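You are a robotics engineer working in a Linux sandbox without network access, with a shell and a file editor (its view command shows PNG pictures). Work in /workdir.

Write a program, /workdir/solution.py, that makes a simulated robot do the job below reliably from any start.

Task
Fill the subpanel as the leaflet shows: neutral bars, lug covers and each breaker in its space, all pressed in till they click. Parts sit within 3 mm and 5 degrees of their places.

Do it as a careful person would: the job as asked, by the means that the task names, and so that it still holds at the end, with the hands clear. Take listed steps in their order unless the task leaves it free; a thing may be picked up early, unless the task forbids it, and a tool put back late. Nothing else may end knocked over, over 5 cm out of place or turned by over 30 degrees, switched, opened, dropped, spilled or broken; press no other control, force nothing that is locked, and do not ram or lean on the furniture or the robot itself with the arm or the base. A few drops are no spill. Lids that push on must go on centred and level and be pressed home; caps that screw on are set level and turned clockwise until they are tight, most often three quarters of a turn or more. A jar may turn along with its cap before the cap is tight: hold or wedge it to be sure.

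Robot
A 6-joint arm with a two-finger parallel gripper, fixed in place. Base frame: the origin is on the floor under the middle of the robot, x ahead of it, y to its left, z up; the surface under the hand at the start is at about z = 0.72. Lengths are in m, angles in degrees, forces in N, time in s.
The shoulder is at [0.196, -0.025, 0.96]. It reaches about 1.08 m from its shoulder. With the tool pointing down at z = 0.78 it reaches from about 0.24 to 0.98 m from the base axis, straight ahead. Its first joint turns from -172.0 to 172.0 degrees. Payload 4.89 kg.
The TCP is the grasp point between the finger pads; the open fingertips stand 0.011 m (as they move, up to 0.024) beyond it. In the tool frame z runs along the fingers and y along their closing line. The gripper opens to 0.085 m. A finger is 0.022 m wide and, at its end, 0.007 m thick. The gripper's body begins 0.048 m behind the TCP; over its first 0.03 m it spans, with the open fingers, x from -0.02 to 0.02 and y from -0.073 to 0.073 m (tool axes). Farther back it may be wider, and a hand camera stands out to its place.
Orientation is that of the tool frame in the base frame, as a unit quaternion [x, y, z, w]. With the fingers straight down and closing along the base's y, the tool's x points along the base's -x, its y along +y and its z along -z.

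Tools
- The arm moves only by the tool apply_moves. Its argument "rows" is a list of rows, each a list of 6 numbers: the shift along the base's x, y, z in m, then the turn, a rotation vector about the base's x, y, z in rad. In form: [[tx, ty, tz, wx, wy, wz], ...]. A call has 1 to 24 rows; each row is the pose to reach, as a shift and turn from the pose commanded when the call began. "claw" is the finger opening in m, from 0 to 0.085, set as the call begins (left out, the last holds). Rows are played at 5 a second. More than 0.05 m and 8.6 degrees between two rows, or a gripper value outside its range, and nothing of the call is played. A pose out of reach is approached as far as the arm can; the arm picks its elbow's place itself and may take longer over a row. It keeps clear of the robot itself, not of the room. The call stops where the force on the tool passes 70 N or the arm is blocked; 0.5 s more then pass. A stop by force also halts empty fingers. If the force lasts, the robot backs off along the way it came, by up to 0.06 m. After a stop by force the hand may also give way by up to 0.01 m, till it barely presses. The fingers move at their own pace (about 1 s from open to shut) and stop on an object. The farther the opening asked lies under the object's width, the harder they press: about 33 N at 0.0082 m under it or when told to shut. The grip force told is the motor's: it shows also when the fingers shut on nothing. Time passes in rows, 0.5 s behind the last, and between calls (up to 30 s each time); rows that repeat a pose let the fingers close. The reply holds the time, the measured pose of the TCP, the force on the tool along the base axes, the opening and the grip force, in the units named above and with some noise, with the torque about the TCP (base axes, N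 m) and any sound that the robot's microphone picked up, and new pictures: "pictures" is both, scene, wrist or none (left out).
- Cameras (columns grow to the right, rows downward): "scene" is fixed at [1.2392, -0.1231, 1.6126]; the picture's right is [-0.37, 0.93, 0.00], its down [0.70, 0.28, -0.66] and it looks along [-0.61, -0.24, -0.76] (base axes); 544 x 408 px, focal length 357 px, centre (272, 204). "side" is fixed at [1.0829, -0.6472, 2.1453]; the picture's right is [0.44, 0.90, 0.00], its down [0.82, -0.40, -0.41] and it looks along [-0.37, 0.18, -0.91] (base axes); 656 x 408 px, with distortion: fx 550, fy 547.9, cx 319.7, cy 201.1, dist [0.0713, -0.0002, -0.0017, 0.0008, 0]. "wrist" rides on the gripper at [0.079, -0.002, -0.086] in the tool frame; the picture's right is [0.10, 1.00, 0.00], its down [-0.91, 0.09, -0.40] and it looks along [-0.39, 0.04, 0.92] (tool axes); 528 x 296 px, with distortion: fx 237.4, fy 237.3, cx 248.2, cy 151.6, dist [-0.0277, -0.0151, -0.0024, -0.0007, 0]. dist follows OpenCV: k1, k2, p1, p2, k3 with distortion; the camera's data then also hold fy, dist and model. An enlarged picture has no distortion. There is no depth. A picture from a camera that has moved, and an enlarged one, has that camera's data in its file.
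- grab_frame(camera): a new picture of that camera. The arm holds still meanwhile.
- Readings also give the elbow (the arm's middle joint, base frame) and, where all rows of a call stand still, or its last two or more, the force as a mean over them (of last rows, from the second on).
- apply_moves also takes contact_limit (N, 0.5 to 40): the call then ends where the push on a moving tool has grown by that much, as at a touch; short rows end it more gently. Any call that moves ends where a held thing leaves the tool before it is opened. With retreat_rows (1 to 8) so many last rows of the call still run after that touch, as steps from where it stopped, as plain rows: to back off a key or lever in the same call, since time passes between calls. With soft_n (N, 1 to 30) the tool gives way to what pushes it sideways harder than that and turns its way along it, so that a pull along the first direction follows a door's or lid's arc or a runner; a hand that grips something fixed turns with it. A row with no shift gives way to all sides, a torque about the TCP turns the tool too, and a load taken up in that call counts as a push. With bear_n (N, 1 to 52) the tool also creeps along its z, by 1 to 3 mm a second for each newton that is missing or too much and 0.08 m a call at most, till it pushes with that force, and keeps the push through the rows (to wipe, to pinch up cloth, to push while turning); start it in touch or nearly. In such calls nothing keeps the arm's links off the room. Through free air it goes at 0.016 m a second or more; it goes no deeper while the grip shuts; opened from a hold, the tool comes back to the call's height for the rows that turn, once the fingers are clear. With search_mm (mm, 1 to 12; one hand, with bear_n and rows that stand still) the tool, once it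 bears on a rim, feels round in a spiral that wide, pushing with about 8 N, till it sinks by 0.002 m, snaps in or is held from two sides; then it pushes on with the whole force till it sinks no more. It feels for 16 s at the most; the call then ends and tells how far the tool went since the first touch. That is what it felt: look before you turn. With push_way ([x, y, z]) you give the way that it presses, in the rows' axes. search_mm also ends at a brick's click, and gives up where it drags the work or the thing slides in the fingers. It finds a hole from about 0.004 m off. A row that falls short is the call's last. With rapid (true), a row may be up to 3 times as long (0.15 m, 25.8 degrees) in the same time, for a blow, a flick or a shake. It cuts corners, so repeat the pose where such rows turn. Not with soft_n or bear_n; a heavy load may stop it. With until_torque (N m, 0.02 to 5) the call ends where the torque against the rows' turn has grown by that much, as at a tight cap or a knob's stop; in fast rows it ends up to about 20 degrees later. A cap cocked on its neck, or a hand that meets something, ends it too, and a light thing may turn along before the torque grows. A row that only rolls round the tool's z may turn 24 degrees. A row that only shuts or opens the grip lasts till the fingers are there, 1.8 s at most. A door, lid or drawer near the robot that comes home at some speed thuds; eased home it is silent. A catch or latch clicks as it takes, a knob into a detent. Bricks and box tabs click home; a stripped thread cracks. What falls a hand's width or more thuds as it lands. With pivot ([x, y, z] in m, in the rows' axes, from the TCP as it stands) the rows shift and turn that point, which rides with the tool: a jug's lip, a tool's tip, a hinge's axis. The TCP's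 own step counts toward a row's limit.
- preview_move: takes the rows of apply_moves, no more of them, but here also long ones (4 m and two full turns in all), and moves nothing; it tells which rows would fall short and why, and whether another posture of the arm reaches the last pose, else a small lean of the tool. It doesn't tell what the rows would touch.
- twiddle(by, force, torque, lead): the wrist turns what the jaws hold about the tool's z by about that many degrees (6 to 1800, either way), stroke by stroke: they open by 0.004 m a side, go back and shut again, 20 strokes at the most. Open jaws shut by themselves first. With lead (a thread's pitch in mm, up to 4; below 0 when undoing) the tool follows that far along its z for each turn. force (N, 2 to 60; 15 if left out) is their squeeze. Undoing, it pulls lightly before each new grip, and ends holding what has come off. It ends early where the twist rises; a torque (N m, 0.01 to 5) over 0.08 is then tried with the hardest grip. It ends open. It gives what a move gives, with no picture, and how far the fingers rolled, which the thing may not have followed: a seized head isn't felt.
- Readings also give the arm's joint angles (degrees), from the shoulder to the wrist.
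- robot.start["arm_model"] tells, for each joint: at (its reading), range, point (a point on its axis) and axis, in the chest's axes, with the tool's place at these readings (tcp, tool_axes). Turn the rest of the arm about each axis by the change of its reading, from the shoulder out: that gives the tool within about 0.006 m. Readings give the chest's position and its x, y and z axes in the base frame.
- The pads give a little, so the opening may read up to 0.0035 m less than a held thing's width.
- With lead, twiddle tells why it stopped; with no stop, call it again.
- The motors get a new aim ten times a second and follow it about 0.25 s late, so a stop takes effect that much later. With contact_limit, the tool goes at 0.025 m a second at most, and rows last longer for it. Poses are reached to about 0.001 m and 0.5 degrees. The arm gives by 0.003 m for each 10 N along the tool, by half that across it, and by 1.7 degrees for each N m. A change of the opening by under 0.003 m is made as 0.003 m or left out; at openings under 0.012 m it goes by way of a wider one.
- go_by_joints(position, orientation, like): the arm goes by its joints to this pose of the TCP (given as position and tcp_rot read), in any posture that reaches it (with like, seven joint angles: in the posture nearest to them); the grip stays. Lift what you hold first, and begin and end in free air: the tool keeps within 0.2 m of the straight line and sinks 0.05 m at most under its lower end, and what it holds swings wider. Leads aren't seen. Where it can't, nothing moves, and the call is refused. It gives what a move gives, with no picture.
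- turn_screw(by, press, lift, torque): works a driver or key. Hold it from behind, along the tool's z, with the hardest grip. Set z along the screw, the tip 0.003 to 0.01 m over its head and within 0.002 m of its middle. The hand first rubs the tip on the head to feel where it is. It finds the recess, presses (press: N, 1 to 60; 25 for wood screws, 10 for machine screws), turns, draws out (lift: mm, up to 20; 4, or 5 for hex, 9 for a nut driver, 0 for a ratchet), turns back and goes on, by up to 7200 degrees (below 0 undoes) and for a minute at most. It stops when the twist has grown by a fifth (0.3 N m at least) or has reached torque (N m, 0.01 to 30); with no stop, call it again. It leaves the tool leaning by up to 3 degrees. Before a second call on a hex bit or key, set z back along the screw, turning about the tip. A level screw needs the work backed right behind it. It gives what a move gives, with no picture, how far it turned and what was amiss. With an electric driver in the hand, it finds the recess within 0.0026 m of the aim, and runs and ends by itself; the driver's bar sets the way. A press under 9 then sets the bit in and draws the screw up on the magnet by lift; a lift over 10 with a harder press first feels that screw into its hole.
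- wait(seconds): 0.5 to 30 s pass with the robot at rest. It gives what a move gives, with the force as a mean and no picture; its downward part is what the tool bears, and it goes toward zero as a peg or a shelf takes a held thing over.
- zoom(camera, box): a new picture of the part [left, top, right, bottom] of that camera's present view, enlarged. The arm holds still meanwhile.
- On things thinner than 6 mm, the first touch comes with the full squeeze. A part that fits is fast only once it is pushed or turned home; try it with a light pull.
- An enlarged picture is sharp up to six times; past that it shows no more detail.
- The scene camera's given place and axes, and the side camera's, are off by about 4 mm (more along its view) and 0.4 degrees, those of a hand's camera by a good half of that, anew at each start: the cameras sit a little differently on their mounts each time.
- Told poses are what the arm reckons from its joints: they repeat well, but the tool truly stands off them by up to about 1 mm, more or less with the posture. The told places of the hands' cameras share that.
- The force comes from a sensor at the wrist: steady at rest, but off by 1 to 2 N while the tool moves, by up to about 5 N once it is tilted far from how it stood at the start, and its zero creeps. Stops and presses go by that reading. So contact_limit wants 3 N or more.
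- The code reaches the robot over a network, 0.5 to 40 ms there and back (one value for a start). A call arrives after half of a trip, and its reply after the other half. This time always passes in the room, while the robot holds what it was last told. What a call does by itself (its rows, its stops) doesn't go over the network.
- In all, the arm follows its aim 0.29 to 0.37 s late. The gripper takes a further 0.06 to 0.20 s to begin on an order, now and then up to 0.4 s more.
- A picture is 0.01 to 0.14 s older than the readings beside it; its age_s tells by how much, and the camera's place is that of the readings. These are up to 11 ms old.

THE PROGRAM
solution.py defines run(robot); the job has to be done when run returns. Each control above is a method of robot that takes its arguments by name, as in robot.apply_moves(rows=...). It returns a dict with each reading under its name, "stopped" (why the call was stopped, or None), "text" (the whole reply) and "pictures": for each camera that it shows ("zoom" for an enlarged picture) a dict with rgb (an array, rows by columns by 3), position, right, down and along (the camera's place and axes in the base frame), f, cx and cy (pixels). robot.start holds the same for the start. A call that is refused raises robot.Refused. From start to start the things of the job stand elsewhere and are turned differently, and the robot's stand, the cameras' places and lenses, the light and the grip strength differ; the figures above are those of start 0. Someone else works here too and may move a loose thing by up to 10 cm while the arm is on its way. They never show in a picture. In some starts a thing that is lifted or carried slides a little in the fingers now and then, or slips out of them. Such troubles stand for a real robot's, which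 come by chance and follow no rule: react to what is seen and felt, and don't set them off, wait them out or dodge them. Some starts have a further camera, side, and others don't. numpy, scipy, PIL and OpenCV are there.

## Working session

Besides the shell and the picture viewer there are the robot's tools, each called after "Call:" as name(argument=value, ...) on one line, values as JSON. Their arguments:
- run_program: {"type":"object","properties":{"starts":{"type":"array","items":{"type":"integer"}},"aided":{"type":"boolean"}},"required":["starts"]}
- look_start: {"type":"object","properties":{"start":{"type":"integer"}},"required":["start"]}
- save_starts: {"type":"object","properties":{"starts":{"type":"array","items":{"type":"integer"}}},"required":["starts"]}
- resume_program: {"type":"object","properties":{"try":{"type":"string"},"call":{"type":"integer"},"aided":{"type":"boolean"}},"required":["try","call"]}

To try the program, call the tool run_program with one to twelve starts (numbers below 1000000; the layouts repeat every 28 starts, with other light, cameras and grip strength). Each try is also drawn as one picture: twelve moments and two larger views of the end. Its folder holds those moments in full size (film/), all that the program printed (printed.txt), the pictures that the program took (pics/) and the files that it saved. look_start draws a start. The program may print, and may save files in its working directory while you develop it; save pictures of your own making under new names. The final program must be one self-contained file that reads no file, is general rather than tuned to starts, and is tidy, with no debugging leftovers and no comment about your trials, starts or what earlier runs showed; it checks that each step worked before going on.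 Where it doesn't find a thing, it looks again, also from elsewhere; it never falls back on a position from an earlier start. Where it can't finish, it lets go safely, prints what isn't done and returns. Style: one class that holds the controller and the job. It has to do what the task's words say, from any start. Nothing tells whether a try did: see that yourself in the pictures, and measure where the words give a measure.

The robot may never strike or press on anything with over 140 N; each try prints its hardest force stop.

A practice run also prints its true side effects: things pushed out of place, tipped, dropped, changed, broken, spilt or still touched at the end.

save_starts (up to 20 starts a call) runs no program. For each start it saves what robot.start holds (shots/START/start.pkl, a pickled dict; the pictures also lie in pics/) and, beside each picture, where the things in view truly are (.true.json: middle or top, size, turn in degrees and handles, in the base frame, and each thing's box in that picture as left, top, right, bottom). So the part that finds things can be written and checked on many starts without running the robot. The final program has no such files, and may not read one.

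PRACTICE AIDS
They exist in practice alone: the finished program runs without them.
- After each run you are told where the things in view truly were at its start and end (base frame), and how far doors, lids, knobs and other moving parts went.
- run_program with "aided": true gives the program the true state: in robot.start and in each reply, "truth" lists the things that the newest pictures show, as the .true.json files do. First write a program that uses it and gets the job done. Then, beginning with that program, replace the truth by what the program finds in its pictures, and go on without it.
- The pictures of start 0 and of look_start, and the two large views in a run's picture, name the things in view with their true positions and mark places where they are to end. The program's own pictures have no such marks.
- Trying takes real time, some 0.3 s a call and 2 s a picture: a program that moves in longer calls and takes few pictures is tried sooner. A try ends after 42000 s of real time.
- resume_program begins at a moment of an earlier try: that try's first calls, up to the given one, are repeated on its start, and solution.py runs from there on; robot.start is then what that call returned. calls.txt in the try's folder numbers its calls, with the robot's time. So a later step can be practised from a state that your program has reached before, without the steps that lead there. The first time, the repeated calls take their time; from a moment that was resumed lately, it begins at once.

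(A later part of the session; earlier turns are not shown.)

```bash
cd /workdir && ls && ls dev tools && wc -l dev/*.py
```

```text
dev
pics
runs
shots
solution.py
start0
tools
view
dev:
1_geom.py
2_shapes.py
3_vision.py
4_parts.py
5_arm.py
6_grips.py
7_job.py
8_job.py
base0.py
build.py
lib.py
rec.py
x_leaf.py
x_probe.py
x_survey.py

tools:
coarse.pkl
cs.py
dv.py
ed.py
geo.py
gt.pkl
gt.py
lay.py
lines.py
lv.py
m_panel.py
m_parts.py
meas.py
mont.py
panel0.pkl
t_det.py
t_plan.py
truth.py
   106 dev/1_geom.py
   143 dev/2_shapes.py
   278 dev/3_vision.py
   308 dev/4_parts.py
   143 dev/5_arm.py
    84 dev/6_grips.py
   263 dev/7_job.py
   219 dev/8_job.py
    50 dev/base0.py
     7 dev/build.py
  1544 dev/lib.py
    25 dev/rec.py
    31 dev/x_leaf.py
    18 dev/x_probe.py
    25 dev/x_survey.py
  3244 total
```

```bash
cd /workdir && for s in 2 6 10 13 14 25; do echo "== $s"; grep -v '!' runs/013_start$s/log.txt | cut -c1-200 | tail -22; done
```

```text
== 2
RuntimeError: the forearm leant on something

[167s c136 v78] -19 71.25 [-19.0, 71.1] -8.3 the forearm leant on something
[173s c147 v78] -26 68.5 [-26.0, 68.6] -5.6 the forearm leant on something
[177s c156 v78] -33 67.5 [-32.9, 67.6] -1.2 the upper arm leant on somethi
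[181s c163 v78] -40 65.5 [-40.0, 65.6] 0.8 the upper arm leant on somethi
[184s c167 v78] -47 64.75 [-47.0, 64.6] 8.1 the upper arm leant on somethi
[187s c170 v78] Traceback (most recent call last):
  File "solution.py", line 1594, in run
    j.slide(pose(pan,min(L[0]-5,j.reading['joint angles'][1])),.02); j.slide(pose(pan,L[0]-1),.01)
                                                                     ~~~~~~~^^^^^^^^^^^^^^^^^^^^^^
  File "solution.py", line 1143, in slide
    return self.follow(between(self.tool, goal, stride=stride), **options)
           ~~~~~~~~~~~^^^^^^^^^^^^^^^^^^^^^^^^^^^^^^^^^^^^^^^^^^^^^^^^^^^^
  File "solution.py", line 1138, in follow
    if self.command(np.vstack([rows, rows[-1]]), **options):
       ~~~~~~~~~~~~^^^^^^^^^^^^^^^^^^^^^^^^^^^^^^^^^^^^^^^^
  File "solution.py", line 1130, in command
    raise RuntimeError(trouble)
RuntimeError: the upper arm leant on something

[187s c170 v78] done 114.58212304115295
== 6
[80s c41 v24] [  0.84 175.94  63.49] bbccorrwbbrbwrbg
[169s c133 v82] 16 parts
[184s c161 v82] -19 69.5 [-19.0, 69.6] -12.9 the forearm leant on something
[190s c175 v82] -26 69.0 [-26.1, 68.9] -8.2 the forearm leant on something
[195s c183 v82] -33 65.5 [-33.1, 65.4] 1.9 the upper arm leant on somethi
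[198s c187 v82] -40 64.75 [-40.1, 64.4] 9.4 the upper arm leant on somethi
[201s c190 v82] Traceback (most recent call last):
  File "solution.py", line 1594, in run
    j.slide(pose(pan,min(L[0]-5,j.reading['joint angles'][1])),.02); j.slide(pose(pan,L[0]-1),.01)
                                                                     ~~~~~~~^^^^^^^^^^^^^^^^^^^^^^
  File "solution.py", line 1143, in slide
    return self.follow(between(self.tool, goal, stride=stride), **options)
           ~~~~~~~~~~~^^^^^^^^^^^^^^^^^^^^^^^^^^^^^^^^^^^^^^^^^^^^^^^^^^^^
  File "solution.py", line 1138, in follow
    if self.command(np.vstack([rows, rows[-1]]), **options):
       ~~~~~~~~~~~~^^^^^^^^^^^^^^^^^^^^^^^^^^^^^^^^^^^^^^^^
  File "solution.py", line 1130, in command
    raise RuntimeError(trouble)
RuntimeError: the upper arm leant on something

[201s c190 v82] done 128.4437346458435
== 10
[140s c106 v68] 16 parts
[145s c111 v68] -5 68.0 [-5.0, 68.0] 7.4 the forearm leant on something
[148s c115 v68] -12 67.0 [-12.0, 67.0] 6.8 the forearm leant on something
[153s c125 v68] -19 67.5 [-19.1, 67.5] -4.8 the forearm leant on something
[160s c135 v68] -26 66.0 [-26.0, 66.1] -5.1 the upper arm leant on somethi
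[165s c144 v68] -33 64.75 [-33.0, 64.7] -0.7 the upper arm leant on somethi
[168s c149 v68] -40 63.5 [-40.0, 63.6] 5.5 the upper arm leant on somethi
[171s c152 v68] Traceback (most recent call last):
  File "solution.py", line 1594, in run
    j.slide(pose(pan,min(L[0]-5,j.reading['joint angles'][1])),.02); j.slide(pose(pan,L[0]-1),.01)
                                                                     ~~~~~~~^^^^^^^^^^^^^^^^^^^^^^
  File "solution.py", line 1143, in slide
    return self.follow(between(self.tool, goal, stride=stride), **options)
           ~~~~~~~~~~~^^^^^^^^^^^^^^^^^^^^^^^^^^^^^^^^^^^^^^^^^^^^^^^^^^^^
  File "solution.py", line 1138, in follow
    if self.command(np.vstack([rows, rows[-1]]), **options):
       ~~~~~~~~~~~~^^^^^^^^^^^^^^^^^^^^^^^^^^^^^^^^^^^^^^^^
  File "solution.py", line 1130, in command
    raise RuntimeError(trouble)
RuntimeError: the upper arm leant on something

[171s c152 v68] done 108.06178331375122
== 13
  File "solution.py", line 551, in median_tint
    return np.median(np.vstack([tints_of(sample(view.log, project(view, seen)))
                     ~~~~~~~~~^^^^^^^^^^^^^^^^^^^^^^^^^^^^^^^^^^^^^^^^^^^^^^^^^
                                for view, seen in sights if len(seen)]), 0)
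                                ^^^^^^^^^^^^^^^^^^^^^^^^^^^^^^^^^^^^^^^
    return _nx.concatenate(arrs, 0, dtype=dtype, casting=casting)
           ~~~~~~~~~~~~~~~^^^^^^^^^^^^^^^^^^^^^^^^^^^^^^^^^^^^^^^
ValueError: need at least one array to concatenate

[96s c76 v44] -26 69.25 [-26.0, 69.3] 3.6 the upper arm leant on somethi
[100s c82 v44] -33 64.5 [-33.0, 64.6] 4.7 the upper arm leant on somethi
[104s c88 v44] -40 63.0 [-40.0, 63.2] 4.2 the upper arm leant on somethi
[108s c94 v44] -47 61.5 [-47.0, 61.7] 4.6 the upper arm leant on somethi
[112s c102 v44] -54 60.75 [-54.0, 60.8] 3.3 the upper arm leant on somethi
[117s c109 v44] -61 59.75 [-60.9, 59.9] 3.6 the upper arm leant on somethi
[121s c116 v44] -68 59.25 [-68.0, 59.5] 3.3 the upper arm leant on somethi
[126s c125 v44] -75 59.5 [-74.9, 59.6] 2.4 the upper arm leant on somethi
[132s c134 v44] -82 60.0 [-82.0, 60.1] 2.5 the upper arm leant on somethi
[137s c143 v44] -89 61.25 [-89.0, 61.2] 3.1 the upper arm leant on somethi
[142s c152 v44] -96 63.25 [-96.0, 63.5] 2.7 the upper arm leant on somethi
[143s c153 v44] done 104.76016187667847
== 14
  File "solution.py", line 551, in median_tint
    return np.median(np.vstack([tints_of(sample(view.log, project(view, seen)))
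                     ~~~~~~~~~^^^^^^^^^^^^^^^^^^^^^^^^^^^^^^^^^^^^^^^^^^^^^^^^^
                                for view, seen in sights if len(seen)]), 0)
                                ^^^^^^^^^^^^^^^^^^^^^^^^^^^^^^^^^^^^^^^
    return _nx.concatenate(arrs, 0, dtype=dtype, casting=casting)
           ~~~~~~~~~~~~~~~^^^^^^^^^^^^^^^^^^^^^^^^^^^^^^^^^^^^^^^
ValueError: need at least one array to concatenate

[94s c70 v42] -26 67.0 [-26.0, 67.0] 6.5 the forearm leant on something
[98s c74 v42] -33 67.75 [-33.0, 67.6] 7.6 the forearm leant on something
[103s c81 v42] -40 67.25 [-40.0, 67.4] -0.1 the forearm leant on something
[108s c92 v42] -47 66.75 [-47.0, 66.9] -6.7 the upper arm leant on somethi
[114s c101 v42] -54 65.5 [-54.0, 65.3] -0.6 the upper arm leant on somethi
[118s c106 v42] -61 64.0 [-61.0, 64.2] 4.1 the upper arm leant on somethi
[121s c110 v42] -68 63.75 [-67.9, 63.7] 6.7 the upper arm leant on somethi
[125s c114 v42] -75 63.75 [-75.0, 63.5] 8.0 the upper arm leant on somethi
[128s c119 v42] -82 64.0 [-81.9, 64.1] 4.0 the upper arm leant on somethi
[132s c125 v42] -89 64.25 [-89.0, 64.3] 3.2 the upper arm leant on somethi
[137s c133 v42] -96 65.25 [-96.0, 65.1] 0.4 the upper arm leant on somethi
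[138s c134 v42] done 94.62562441825867
== 25
[161s c115 v75] 16 parts
[166s c120 v75] -5 67.75 [-5.0, 67.7] 7.8 the forearm leant on something
[169s c124 v75] -12 68.0 [-12.0, 67.9] 7.7 the forearm leant on something
[174s c131 v75] -19 68.25 [-19.0, 68.2] 1.6 the upper arm leant on somethi
[178s c136 v75] -26 66.5 [-26.0, 66.4] 5.3 the upper arm leant on somethi
[181s c140 v75] -33 65.0 [-33.0, 64.9] 8.0 the upper arm leant on somethi
[184s c144 v75] -40 64.5 [-40.0, 64.4] 8.3 the upper arm leant on somethi
[187s c147 v75] Traceback (most recent call last):
  File "solution.py", line 1594, in run
    j.slide(pose(pan,min(L[0]-5,j.reading['joint angles'][1])),.02); j.slide(pose(pan,L[0]-1),.01)
                                                                     ~~~~~~~^^^^^^^^^^^^^^^^^^^^^^
  File "solution.py", line 1143, in slide
    return self.follow(between(self.tool, goal, stride=stride), **options)
           ~~~~~~~~~~~^^^^^^^^^^^^^^^^^^^^^^^^^^^^^^^^^^^^^^^^^^^^^^^^^^^^
  File "solution.py", line 1138, in follow
    if self.command(np.vstack([rows, rows[-1]]), **options):
       ~~~~~~~~~~~~^^^^^^^^^^^^^^^^^^^^^^^^^^^^^^^^^^^^^^^^
  File "solution.py", line 1130, in command
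    raise RuntimeError(trouble)
RuntimeError: the upper arm leant on something

[187s c147 v75] done 114.41895246505737
```

```bash
cd /workdir && cat dev/1_geom.py dev/2_shapes.py
```

```text
"""Fills the subpanel as its leaflet shows.

The panel and the parts are found by fitting box models to the edges and colours of several
pictures. A part that does not stand upright is turned up by setting it down and gripping it anew.
Each part is measured in the hand, lowered into its seat and pressed until it clicks.

Poses are 4 x 4 matrices in the base frame, in metres. The tables of measures are in millimetres.
"""
import itertools
import re
from types import SimpleNamespace as Record

import cv2
import numpy as np
from scipy.spatial.transform import Rotation

MM = 0.001
X, Y, Z = np.eye(3)


# ---------------------------------------------------------------- geometry

def frame(rotation=np.eye(3), place=np.zeros(3)):
    """One pose, or a stack of poses, from rotations and places."""
    rotation, place = np.asarray(rotation, float), np.asarray(place, float)
    pose = np.zeros(np.broadcast_shapes(rotation.shape[:-2], place.shape[:-1]) + (4, 4))
    pose[..., :3, :3], pose[..., :3, 3], pose[..., 3, 3] = rotation, place, 1
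    return pose


def shift(place):
    return frame(place=place)


def spin(vector):
    """Rotation matrices from rotation vectors."""
    return Rotation.from_rotvec(vector).as_matrix()


def turn(axis, degrees):
    return spin(np.multiply.outer(np.radians(degrees), axis))


def spin_of(rotation):
    return Rotation.from_matrix(rotation).as_rotvec()


def angle_between(a, b):
    """The angle in degrees between the orientations of two poses."""
    trace = np.sum(a[..., :3, :3] * b[..., :3, :3], axis=(-1, -2))
    return np.degrees(np.arccos(np.clip((trace - 1) / 2, -1, 1)))


def length(vectors):
    return np.linalg.norm(vectors, axis=-1)


def unit(vectors):
    return vectors / np.maximum(length(vectors), 1e-12)[..., None]


def inverse(pose):
    return np.linalg.inv(pose)


def apply(pose, points):
    """Points carried by a pose; a stack of poses gives a stack of point sets."""
    points = np.asarray(points, float)
    if points.ndim == 1:
        return pose[..., :3, :3] @ points + pose[..., :3, 3]
    return points @ np.swapaxes(pose[..., :3, :3], -1, -2) + pose[..., None, :3, 3]


def swing(a, b):
    """The least rotation that takes the direction a to the direction b."""
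    axis = np.cross(a, b)
    return spin(unit(axis) * np.arctan2(length(axis), a @ b))


def nudged(pose, step, pivot):
    """The pose after a shift step[:3] and a turn step[3:] about the pivot."""
    rotation = spin(step[..., 3:6])
    return frame(rotation, pivot + step[..., :3] - rotation @ pivot) @ pose


def corners(box):
    """The eight corners of a box given as rows of (low, high)."""
    return np.array(list(itertools.product(*box)))


def inside(points, boxes):
    points = points[:, None]
    return ((points > boxes[:, :, 0]) & (points < boxes[:, :, 1])).all(2).any(1)


def hidden(points, eye, boxes, skin=0.4 * MM):
    """Which of the points have one of the boxes between them and the eye."""
    boxes = boxes[(np.diff(boxes)[..., 0] > 2 * skin).all(1)]
    ray = eye - points
    ray = 1 / np.where(abs(ray) < 1e-9, 1e-9, ray)
    enter, leave = 0.0, 1.0
    for axis in range(3):
        a = (boxes[:, axis, 0] + skin - points[:, axis, None]) * ray[:, axis, None]
        b = (boxes[:, axis, 1] - skin - points[:, axis, None]) * ray[:, axis, None]
        enter, leave = np.maximum(enter, np.minimum(a, b)), np.minimum(leave, np.maximum(a, b))
    return (enter < leave).any(1)


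# ---------------------------------------------------------------- shapes
# The panel's frame lies on the board under its middle: x along the row of spaces, y to the leaflet.

PITCH, SPACES = 25.4, 14
PAN_TOP, BOARD_THICKNESS = 22.0, 15.0
BOARD_HEIGHT = 0.735  # roughly, in metres: a first guess for the cameras
LUGS = ((-140, 88, 39), (-65, 88, 39))
HOLDERS = ((-90, -92, 44), (90, -92, 44))
POLES = {"red": 1, "blue": 1, "white": 1, "orange": 2, "green": 2}


def block(x, y, half_x, half_y, low, high, colour=None):
    return ((x - half_x, x + half_x), (y - half_y, y + half_y), (low, high)), colour


def panel_design():
    blocks = [block(0, 0, 210.4, 128.2, 0, 4, "steel"), block(0, 0, 183.3, 44, 4, PAN_TOP, "black"),
              block(0, -51, 183.3, 7, 4, PAN_TOP, "black"),
              block(105, 89.1, 65.2, 23.2, 4, 4.2, "white"),
              block(0, -51.15, 178.1, 6.25, PAN_TOP, PAN_TOP + 0.15, "white")]
    for side in (-1, 1):
        blocks += [block(side * 209.1, 0, 1.3, 128.2, 4, 68.6, "steel"),
                   block(0, side * 126.9, 210.4, 1.3, 4, 68.6, "steel"),
                   block(side * 180.65, 0, 2.65, 44, PAN_TOP, 32.2, "black"),
                   block(0, side * 41.35, 183.3, 2.65, PAN_TOP, 32.2, "black")]
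        for x, y, z in HOLDERS:
            blocks += [block(x + side * 52.3, y, 2.2, 10.7, z, 49.6, "black"),
                       block(x, y + side * 8.45, 54.5, 2.25, z, 49.6, "black")]
    blocks += [block(x, y, 54.5, 10.7, 4, z, "black") for x, y, z in HOLDERS]
    blocks += [block(x, y, 17.6, 17.6, 4, 38.8, "black") for x, y, _ in LUGS]
    blocks += [block(x, y, 10.1, 10.1, 38.8, 55.3, "steel") for x, y, _ in LUGS]
    blocks += [block((k - 6.5) * PITCH, 23.1, 1.4, 9.8, PAN_TOP, 34, "brass") for k in range(SPACES)]
    return blocks, [((x, y, 57.8), Z, 4.25, "black") for x, y, _ in LUGS]


def board_design():
    """The board under the panel, with its corner brackets and the cleats beside the parts' slots."""
    blocks = [block(0, 0, 450, 170, -BOARD_THICKNESS, 0)]
    slots = [(283, 0, 28.5), (355.5, 0, 15.5), (414.5, 0, 15.5)] + [(x, -112, 15.5) for x in (271, 330, 389.5)]
    for side, edge in itertools.product((-1, 1), repeat=2):
        blocks += [block(side * 217, edge * 111, 6, 30, 0, 13), block(side * 193, edge * 135, 30, 6, 0, 13)]
        blocks += [block(side * x + edge * half, y, 2, 20, 0, 5.5) for x, y, half in slots]
        blocks += [block(side * x, 105 + edge * 9, 5, 2, 0, 5.5) for x in (265, 345)]
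    return np.array([box for box, _ in blocks], float)


def leaflet_design():
    """The sheet, from the middle of its lower edge, and the frames that are printed on it."""
    frames = [block(x, y, 50.25, 65.75, 0, 0.15, "white") for x in np.arange(-1.5, 2) * 100.5 for y in (70.5, 202)]
    return [block(0, 148.5, 210, 148.5, -5, 0, "white")] + frames, []


def breaker_design(colour):
    poles, case = POLES[colour], "white" if colour == "white" else "black"
    half = poles * PITCH / 2 - 0.3
    blocks = [block(0, 0, half, 38, 0, 41.6, case), block(0, 0, half, 22, 41.6, 57.3, case),
              block(0, -4, half - 5.9, 3.6, 57.3, 67, "black" if colour == "white" else colour),
              block(0, 0, half, 22, 57.3, 57.5, colour)]
    dots = [(((k - (poles - 1) / 2) * PITCH, -30, 43.4), Z, 3.6, "brass") for k in range(poles)]
    if colour == "white":
        dots.append(((0, 12.5, 58.2), Z, 3.3, "yellow"))
    return blocks, dots


def bar_design():
    along = 10.5 * np.arange(-4, 5)
    holes = [((x, side * 6.05, 11), side * Y, 2.1, "black") for x in along for side in (-1, 1)]
    return [block(0, 0, 50, 6, 0, 18, "steel")], holes + [((x, 0, 19.6), Z, 2.7, "brass") for x in along]


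def cover_design():
    walls = [block(side * 12, 0, 1.5, 13.5, 0, 19, "yellow") for side in (-1, 1)]
    walls += [block(0, side * 12, 13.5, 1.5, 0, 19, "yellow") for side in (-1, 1)]
    return walls + [block(0, 0, 13.5, 13.5, 19, 23, "yellow")], []


def spaced(low, high, step):
    count = max(1, round((high - low) / step))
    return low + (np.arange(count) + 0.5) * (high - low) / count


def creases(boxes, step):
    """Points and directions along the edges of a body made of boxes; a thin box is a print on it."""
    points, ways = [], []
    solids = boxes[(np.diff(boxes)[..., 0] > 1).all(1)]
    for box, axis in itertools.product(boxes, range(3)):
        thin = box[2, 1] - box[2, 0] < 1
        if thin and axis == 2:
            continue
        spans = [box[0], box[1], box[2, 1:] if thin else box[2]]
        spans[axis] = spaced(*box[axis], step)
        line = np.array(list(itertools.product(*spans)))
        a, b = np.delete(np.eye(3), axis, 0) * 0.5
        filled = sum(inside(line + i * a + j * b, solids).astype(int) for i in (-1, 1) for j in (-1, 1))
        line = line[filled == 2 if thin else filled % 2 == 1]
        points.append(line)
        ways.append(np.tile(np.eye(3)[axis], (len(line), 1)))
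    return np.vstack(points), np.vstack(ways)


def faces(boxes, colours, step):
    """Points on the outer faces of a body made of boxes, with their normals and colours."""
    points, normals, paints = [], [], []
    for (box, colour), axis, side in itertools.product(zip(boxes, colours), range(3), (0, 1)):
        if box[2, 1] - box[2, 0] < 1 and (axis, side) != (2, 1):
            continue
        spans = [spaced(*span, step) for span in box]
        spans[axis] = box[axis, side:side + 1]
        normal = np.eye(3)[axis] * (2 * side - 1)
        grid = np.array(list(itertools.product(*spans)))
        grid = grid[~inside(grid + 0.1 * normal, boxes)]
        points += list(grid)
        normals += [normal] * len(grid)
        paints += [colour] * len(grid)
    return np.array(points), np.array(normals), np.array(paints)


def make_shape(kind, scale):
    """The model of a thing: its boxes, points on its edges and coloured points on its faces."""
    designs = {"panel": panel_design, "leaflet": leaflet_design, "bar": bar_design, "cover": cover_design}
    blocks, dots = designs[kind]() if kind in designs else breaker_design(kind)
    step = {"panel": 6.0, "leaflet": 12.0, "bar": 2.5, "cover": 2.0}.get(kind, 3.0)
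    boxes = np.array([box for box, _ in blocks], float)
    edges, ways = creases(boxes, step)
    if kind == "cover" or kind in POLES:
        top = boxes[-1:] if kind == "cover" else boxes[1:2]
        seam, along = creases(top, step)
        keep = (seam[:, 2] == top[0, 2, 0]) & ((along[:, 1] == 1) | (kind == "cover"))
        edges, ways = np.vstack([edges, seam[keep]]), np.vstack([ways, along[keep]])
    skin, normals, paints = faces(boxes, [colour for _, colour in blocks], 2 * step)
    for centre, normal, radius, colour in dots:
        spokes = turn(normal, np.arange(0, 360, 60)) @ X
        edges, ways = np.vstack([edges, centre + radius * spokes]), np.vstack([ways, np.cross(normal, spokes)])
        bare = length(skin - centre) > radius + 1.2
        skin, normals = np.vstack([skin[bare], centre]), np.vstack([normals[bare], normal])
        paints = np.append(paints[bare], colour)
    size = scale * MM
    bounds = size * np.stack([boxes[:, :, 0].min(0), boxes[:, :, 1].max(0)], 1)
    return Record(kind=kind, size=size, boxes=boxes * size, bounds=bounds, centre=bounds.mean(1), step=step * size,
                  edges=edges * size, ways=ways, skin=skin * size, normals=normals, paints=paints,
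                  main_paints=sorted({colour for _, colour in blocks}))
```

```bash
cd /workdir && cat dev/3_vision.py
```

```text
# ---------------------------------------------------------------- pictures

def make_view(picture, camera=None):
    """A picture without distortion, with its camera's pose and the maps that the fitting uses."""
    rgb = np.asarray(picture["rgb"], np.float32)
    axes = np.array([picture["right"], picture["down"], picture["along"]]).T
    return Record(rgb=rgb, log=np.log(cv2.GaussianBlur(rgb, (0, 0), 0.7) + 25),
                  pose=frame(spin(spin_of(axes)), picture["position"]), camera=camera, f=picture["f"],
                  centre=np.array([picture["cx"], picture["cy"]]) - 0.5,
                  extent=np.array(rgb.shape[1::-1]), blinds=[], maps={}, fresh=np.ones(rgb.shape[:2], np.float32))


def project(view, points):
    local = (points - view.pose[:3, 3]) @ view.pose[:3, :3]
    return view.centre + view.f * local[..., :2] / np.maximum(local[..., 2:], 0.01)


def in_picture(view, pixels, border=3):
    return ((pixels > border) & (pixels < view.extent - 1 - border)).all(-1)


def pixels_per_metre(view, point):
    return view.f / max((point - view.pose[:3, 3]) @ view.pose[:3, 2], 0.05)


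def sample(image, pixels):
    grid = np.asarray(pixels, np.float32).reshape(-1, pixels.shape[-2], 2)
    values = cv2.remap(image, grid, None, cv2.INTER_LINEAR, borderMode=cv2.BORDER_REPLICATE)
    return values.reshape(pixels.shape[:-1] + image.shape[2:])


def plane_grid(pose, xs, ys, height=0.0):
    """The points of a grid on a plane of the pose, by rows of y."""
    x, y = np.meshgrid(xs, ys)
    return apply(pose, np.stack([x, y, np.full_like(x, height)], -1))


def in_sight(view, points, others=(), border=3):
    """Which points lie in the picture, with neither the hand nor another body in front of them."""
    seen, eye = in_picture(view, project(view, points), border), view.pose[:3, 3]
    if not seen.any():
        return seen
    middle = points[seen].mean(0)
    reach, ray = length(points[seen] - middle).max(), eye - middle
    for pose, boxes in itertools.chain(view.blinds, others):
        offsets = apply(pose, boxes.mean(2)) - middle
        along = np.clip(offsets @ ray / (ray @ ray), 0, 1)
        near = length(offsets - along[:, None] * ray) < reach + length(np.diff(boxes)[..., 0]) / 2
        if near.any():
            back = inverse(pose)
            seen[seen] = ~hidden(apply(back, points[seen]), apply(back, eye), boxes[near])
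    return seen


def seen_edges(view, shape, pose, others=()):
    eye = apply(inverse(pose), view.pose[:3, 3])
    seen = in_sight(view, apply(pose, shape.edges), others)
    seen &= abs(np.sum(unit(eye - shape.edges) * shape.ways, 1)) < 0.96
    seen[seen] = ~hidden(shape.edges[seen], eye, shape.boxes, 0.15 * MM)
    return np.flatnonzero(seen)


def seen_skin(view, shape, pose, others=()):
    eye = apply(inverse(pose), view.pose[:3, 3])
    seen = np.sum(unit(eye - shape.skin) * shape.normals, 1) > 0.25
    seen[seen] = in_sight(view, apply(pose, shape.skin[seen]), others)
    seen[seen] = ~hidden(shape.skin[seen], eye, shape.boxes, 0.15 * MM)
    return np.flatnonzero(seen)


def edge_pixels(view, shape, pose, chosen):
    """The chosen edge points in the base frame and in the picture, and the edges' normals there."""
    points = apply(pose, shape.edges[chosen])
    pixels = project(view, points)
    along = unit(project(view, points + MM * shape.ways[chosen] @ pose[:3, :3].T) - pixels)
    return points, pixels, along[:, ::-1] * [1, -1]


def nearest_edges(view, pixels, normals, reach):
    """How far along each normal the likeliest edge lies, in pixels, and how clear it is (0 to 1)."""
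    steps = np.arange(-reach - 1.5, reach + 1.6, 0.5)
    line = pixels[:, None] + steps[:, None] * normals[:, None]
    aside = (normals[:, ::-1] * [1.5, -1.5])[:, None]
    profile = (sample(view.log, line - aside) + sample(view.log, line) + sample(view.log, line + aside)) / 3
    slope = length(profile[:, 2:] - profile[:, :-2])
    before, at, after, steps = slope[:, :-2], slope[:, 1:-1], slope[:, 2:], steps[2:-2]
    merit = ((at >= before) & (at > after)) * np.sqrt(np.minimum(at, 0.2)) * np.exp(-(steps / reach) ** 2)
    best = np.arange(len(pixels)), merit.argmax(1)
    bend = np.minimum(before[best] - 2 * at[best] + after[best], -1e-6)
    offsets = steps[best[1]] + np.clip(0.25 * (before[best] - after[best]) / bend, -0.5, 0.5)
    return offsets, (merit[best] > 0) * np.clip((at[best] - 0.02) / 0.08, 0, 1)


def strike_edges(mask, view, thing, others):
    """Clears a mask of the picture along the edges of a thing."""
    chosen = seen_edges(view, thing.shape, thing.pose, others)
    points, stretch = thing.shape.edges[chosen], 0.6 * thing.shape.step * thing.shape.ways[chosen]
    strokes = project(view, apply(thing.pose, np.stack([points - stretch, points + stretch], 1)))
    width = 3 + 1.5 * MM * min(pixels_per_metre(view, thing.pose[:3, 3]), view.f / 0.15)
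    cv2.polylines(mask, list(np.rint(strokes).astype(np.int32)), False, 0, int(width))


def edge_field(image):
    """The edges of a picture as vectors at twice their normals' angle; a clear edge has length 1."""
    sharp = image - cv2.GaussianBlur(image, (0, 0), 3)
    gx, gy = (cv2.Sobel(sharp, cv2.CV_32F, *order) / 8 for order in ((1, 0), (0, 1)))
    xx, yy, xy = (cv2.transform(product, np.ones((1, 3))) for product in (gx * gx, gy * gy, gx * gy))
    power = xx + yy
    return np.dstack([xx - yy, 2 * xy]) / (cv2.dilate(power, np.ones((5, 5))) + 0.03 ** 2)[..., None]


def doubled(normals):
    return np.stack([normals[..., 0] ** 2 - normals[..., 1] ** 2, 2 * normals[..., 0] * normals[..., 1]], -1)


def splat(spots, values, half, blur):
    """A square stencil that holds the values at the spots, which are given in cells from its middle."""
    bins = [np.arange(-half, half + 2) - 0.5] * 2
    stencil = np.histogram2d(spots[:, 1], spots[:, 0], bins, weights=values)[0]
    return cv2.GaussianBlur(stencil.astype(np.float32), (0, 0), blur)


def find_panel(view, shape, near, reach):
    """The best match of the panel's shades and edges around a point of the board: merit and pose."""
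    cell, half = 4 * MM, 70
    xs, ys = (np.arange(-reach - half * cell, reach + half * cell, cell) + at for at in near[:2])
    middle, eye = near + PAN_TOP * shape.size * Z, view.pose[:3, 3]
    height, level = near[2], middle[2]
    pixels = project(view, plane_grid(np.eye(4), xs, ys, level))
    flat = sample(cv2.GaussianBlur(view.log, (0, 0), 0.35 * cell * pixels_per_metre(view, middle)), pixels)
    grey, field = flat[..., 2].copy(), edge_field(flat) * in_picture(view, pixels)[..., None]
    usable = in_picture(view, pixels[half:-half, half:-half], 20)
    shades = np.select([shape.paints == "white", shape.paints == "steel"], [1.0, 0.6], 0.0)
    best = (-1.0, None)
    for yaws in (np.arange(0, 360, 3.0), np.arange(-3, 3.1, 0.5)):
        if best[1] is not None:
            middle, yaws = best[1][:3, 3], yaws + np.degrees(spin_of(best[1][:3, :3])[2])
        ray = eye - middle

        def cast(points):
            return (points[:, :2] - np.outer(points[:, 2], ray[:2] / ray[2])) / cell

        for rotation in turn(Z, yaws):
            pose, far = frame(rotation, (height - level) * Z), ray @ rotation
            facing = np.maximum(shape.normals @ unit(far), 0) * ~hidden(shape.skin, far, shape.boxes)
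            weight, shade = (splat(cast(apply(pose, shape.skin)), w, half, 1.2) for w in (facing, facing * shades))
            match = cv2.matchTemplate(grey, shade / np.maximum(weight, 1e-6), cv2.TM_CCOEFF_NORMED,
                                      mask=(weight > 0.04).astype(np.float32))
            seen = ~hidden(shape.edges, far, shape.boxes)
            ways = -doubled(unit(cast(shape.ways[seen] @ rotation.T))) / seen.sum()
            lines = np.dstack([splat(cast(apply(pose, shape.edges[seen])), w, half, 0.8) for w in ways.T])
            match = np.clip(np.nan_to_num(match), 0, 1) * cv2.matchTemplate(field, lines, cv2.TM_CCORR) * usable
            row, column = np.unravel_index(match.argmax(), match.shape)
            if match[row, column] > best[0]:
                best = match[row, column], frame(rotation, [xs[column + half], ys[row + half], height])
    return best


# ---------------------------------------------------------------- fitting

def blurred_field(view, blur):
    """The edge field, smoothed by about so many pixels."""
    level = int(np.clip(round(np.log2(blur)), 0, 4))
    if ("field", level) not in view.maps:
        if "field" not in view.maps:
            view.maps["field"] = edge_field(view.log)
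        sigma = 2.0 ** level
        view.maps["field", level] = cv2.GaussianBlur(view.maps["field"], (0, 0), sigma) * np.float32(1.4 * sigma)
    return view.maps["field", level]


def climb(merit, pose, pivot, spread, rounds, count=160):
    """Searches the poses around one for the highest merit, by drawing ever closer round the best."""
    random = np.random.default_rng(0)
    mean, cover = np.zeros(6), np.diag(np.square(spread) + 1e-12) if np.ndim(spread) == 1 else spread
    best = mean
    for _ in range(rounds):
        steps = mean + random.standard_normal((count, 6)) @ np.linalg.cholesky(cover).T
        steps[:2] = best, mean
        elite = steps[np.argsort(-merit(nudged(pose, steps, pivot)))[:count // 10]]
        cover = 0.25 * cover + 0.75 * (elite - mean).T @ (elite - mean) / len(elite)
        best, mean = elite[0], elite.mean(0)
    return nudged(pose, best, pivot)


def edge_merit(shape, pose, views, blur, others=(), most=120):
    """A function that rates stacks of poses near this one by how well their edges show."""
    terms = []
    for view in views:
        chosen = seen_edges(view, shape, pose, others)
        if len(chosen) > 5:
            stride = 1 + len(chosen) // most
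            points, _, normals = edge_pixels(view, shape, pose, chosen[::stride])
            field = blurred_field(view, blur * pixels_per_metre(view, points.mean(0)))
            terms.append((view, field, shape.edges[chosen[::stride]], doubled(normals), stride))
    total = max(1, sum(len(term[2]) * term[4] for term in terms))

    def merit(poses):
        rating = np.zeros(len(poses))
        for view, field, points, ways, weight in terms:
            match = np.sum(sample(field, project(view, apply(poses, points))) * ways, -1)
            rating += weight * np.minimum(match, 1).sum(-1)
        return rating / total
    return merit


def edge_equations(view, shape, pose, reach, others=()):
    """For each edge point in sight: where it is, which way and how far it should move, and a weight."""
    chosen = seen_edges(view, shape, pose, others)
    if len(chosen) < 3:
        return np.zeros((0, 3)), np.zeros((0, 3)), np.zeros(0), np.zeros(0)
    points, pixels, normals = edge_pixels(view, shape, pose, chosen)
    density = view.f / ((points - view.pose[:3, 3]) @ view.pose[:3, 2])
    span = max(2, round(reach * np.median(density)))
    offsets, clarity = nearest_edges(view, pixels, normals, span)
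    ways = np.column_stack([normals, -np.sum(normals * (pixels - view.centre), 1) / view.f]) @ view.pose[:3, :3].T
    weights = clarity / (1 + (offsets / (0.3 * span)) ** 2) / (1 + (1.5 / MM / density) ** 2)
    return points, ways, offsets / density, weights


def refine(shape, pose, views, reaches, others=(), freedom=np.eye(6)):
    """Draws a pose onto the edges in the pictures; freedom's columns are the motions allowed."""
    for reach in reaches:
        pivot = apply(pose, shape.centre)
        points, ways, gaps, weights = map(np.concatenate, zip(*(
            edge_equations(view, shape, pose, reach * MM, others) for view in views)))
        rows = np.hstack([ways, np.cross(points - pivot, ways)]) @ freedom
        damping = freedom.T @ np.diag([0.3] * 3 + [0.3 * 0.02 ** 2] * 3) @ freedom
        step = np.linalg.solve(rows.T * weights @ rows + damping, rows.T @ (weights * gaps))
        pose = nudged(pose, freedom @ step, pivot)
    return pose


def edge_support(shape, pose, views, others=()):
    """The share of the edges in sight that the pictures show in their place, and their number.

    Where a picture's edges are known to belong to something else, they count neither way.
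    """
    found = []
    for view in views:
        chosen = seen_edges(view, shape, pose, others)
        if len(chosen) >= 3:
            points, pixels, normals = edge_pixels(view, shape, pose, chosen)
            slack = np.hypot(0.8, 0.6 * MM * pixels_per_metre(view, points.mean(0)))
            offsets, clarity = nearest_edges(view, pixels, normals, max(2, round(1.5 * slack)))
            field = sample(blurred_field(view, 1), pixels + offsets[:, None] * normals)
            aligned = np.sum(unit(field) * doubled(normals), 1) > 0.7
            shown = aligned * np.minimum(2 * clarity, 1) * np.exp(-(offsets / slack) ** 4)
            found.append(shown[sample(view.fresh, pixels) > 0.5])
    found = np.concatenate(found) if found else np.zeros(0)
    return found.sum() / max(len(found), 1), len(found)


def adjust(pose, scale, views, reaches, mount, height=None):
    """Fits the panel's pose and scale, and the camera's error on its mount, to pictures of the panel.

    height is the panel's height where that is known by touch.
    """
    doubt = np.array([0.02, 0.02, 0.02 if height is None else 1e-6, 0.1, 0.05] + [0.0015] * 3 + [0.0025] * 3)
    for reach in reaches:
        shape, normal, right = make_shape("panel", scale), np.diag((2 * MM / doubt) ** 2), np.zeros(11)
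        right[2] = 0 if height is None else normal[2, 2] * (height - pose[2, 3])
        right[5:] = -normal[5:, 5:] @ np.r_[mount[:3, 3], spin_of(mount[:3, :3])]
        for view in views:
            points, ways, gaps, weights = edge_equations(view, shape, pose, reach * MM)
            arms, axes = points - pose[:3, 3], view.pose[:3, :3]
            rows = np.column_stack([ways, np.cross(arms, ways)[:, 2], np.sum(arms * ways, 1),
                                    -ways @ axes, -np.cross(points - view.pose[:3, 3], ways) @ axes])
            normal, right = normal + rows.T * weights @ rows, right + rows.T @ (weights * gaps)
        step = np.linalg.solve(normal, right)
        pose, scale = nudged(pose, np.r_[step[:3], 0, 0, step[3]], pose[:3, 3]), scale * (1 + step[4])
        change = frame(spin(step[8:]), step[5:8])
        mount = mount @ change
        for view in views:
            view.pose = view.pose @ change
    return pose, scale, mount
```

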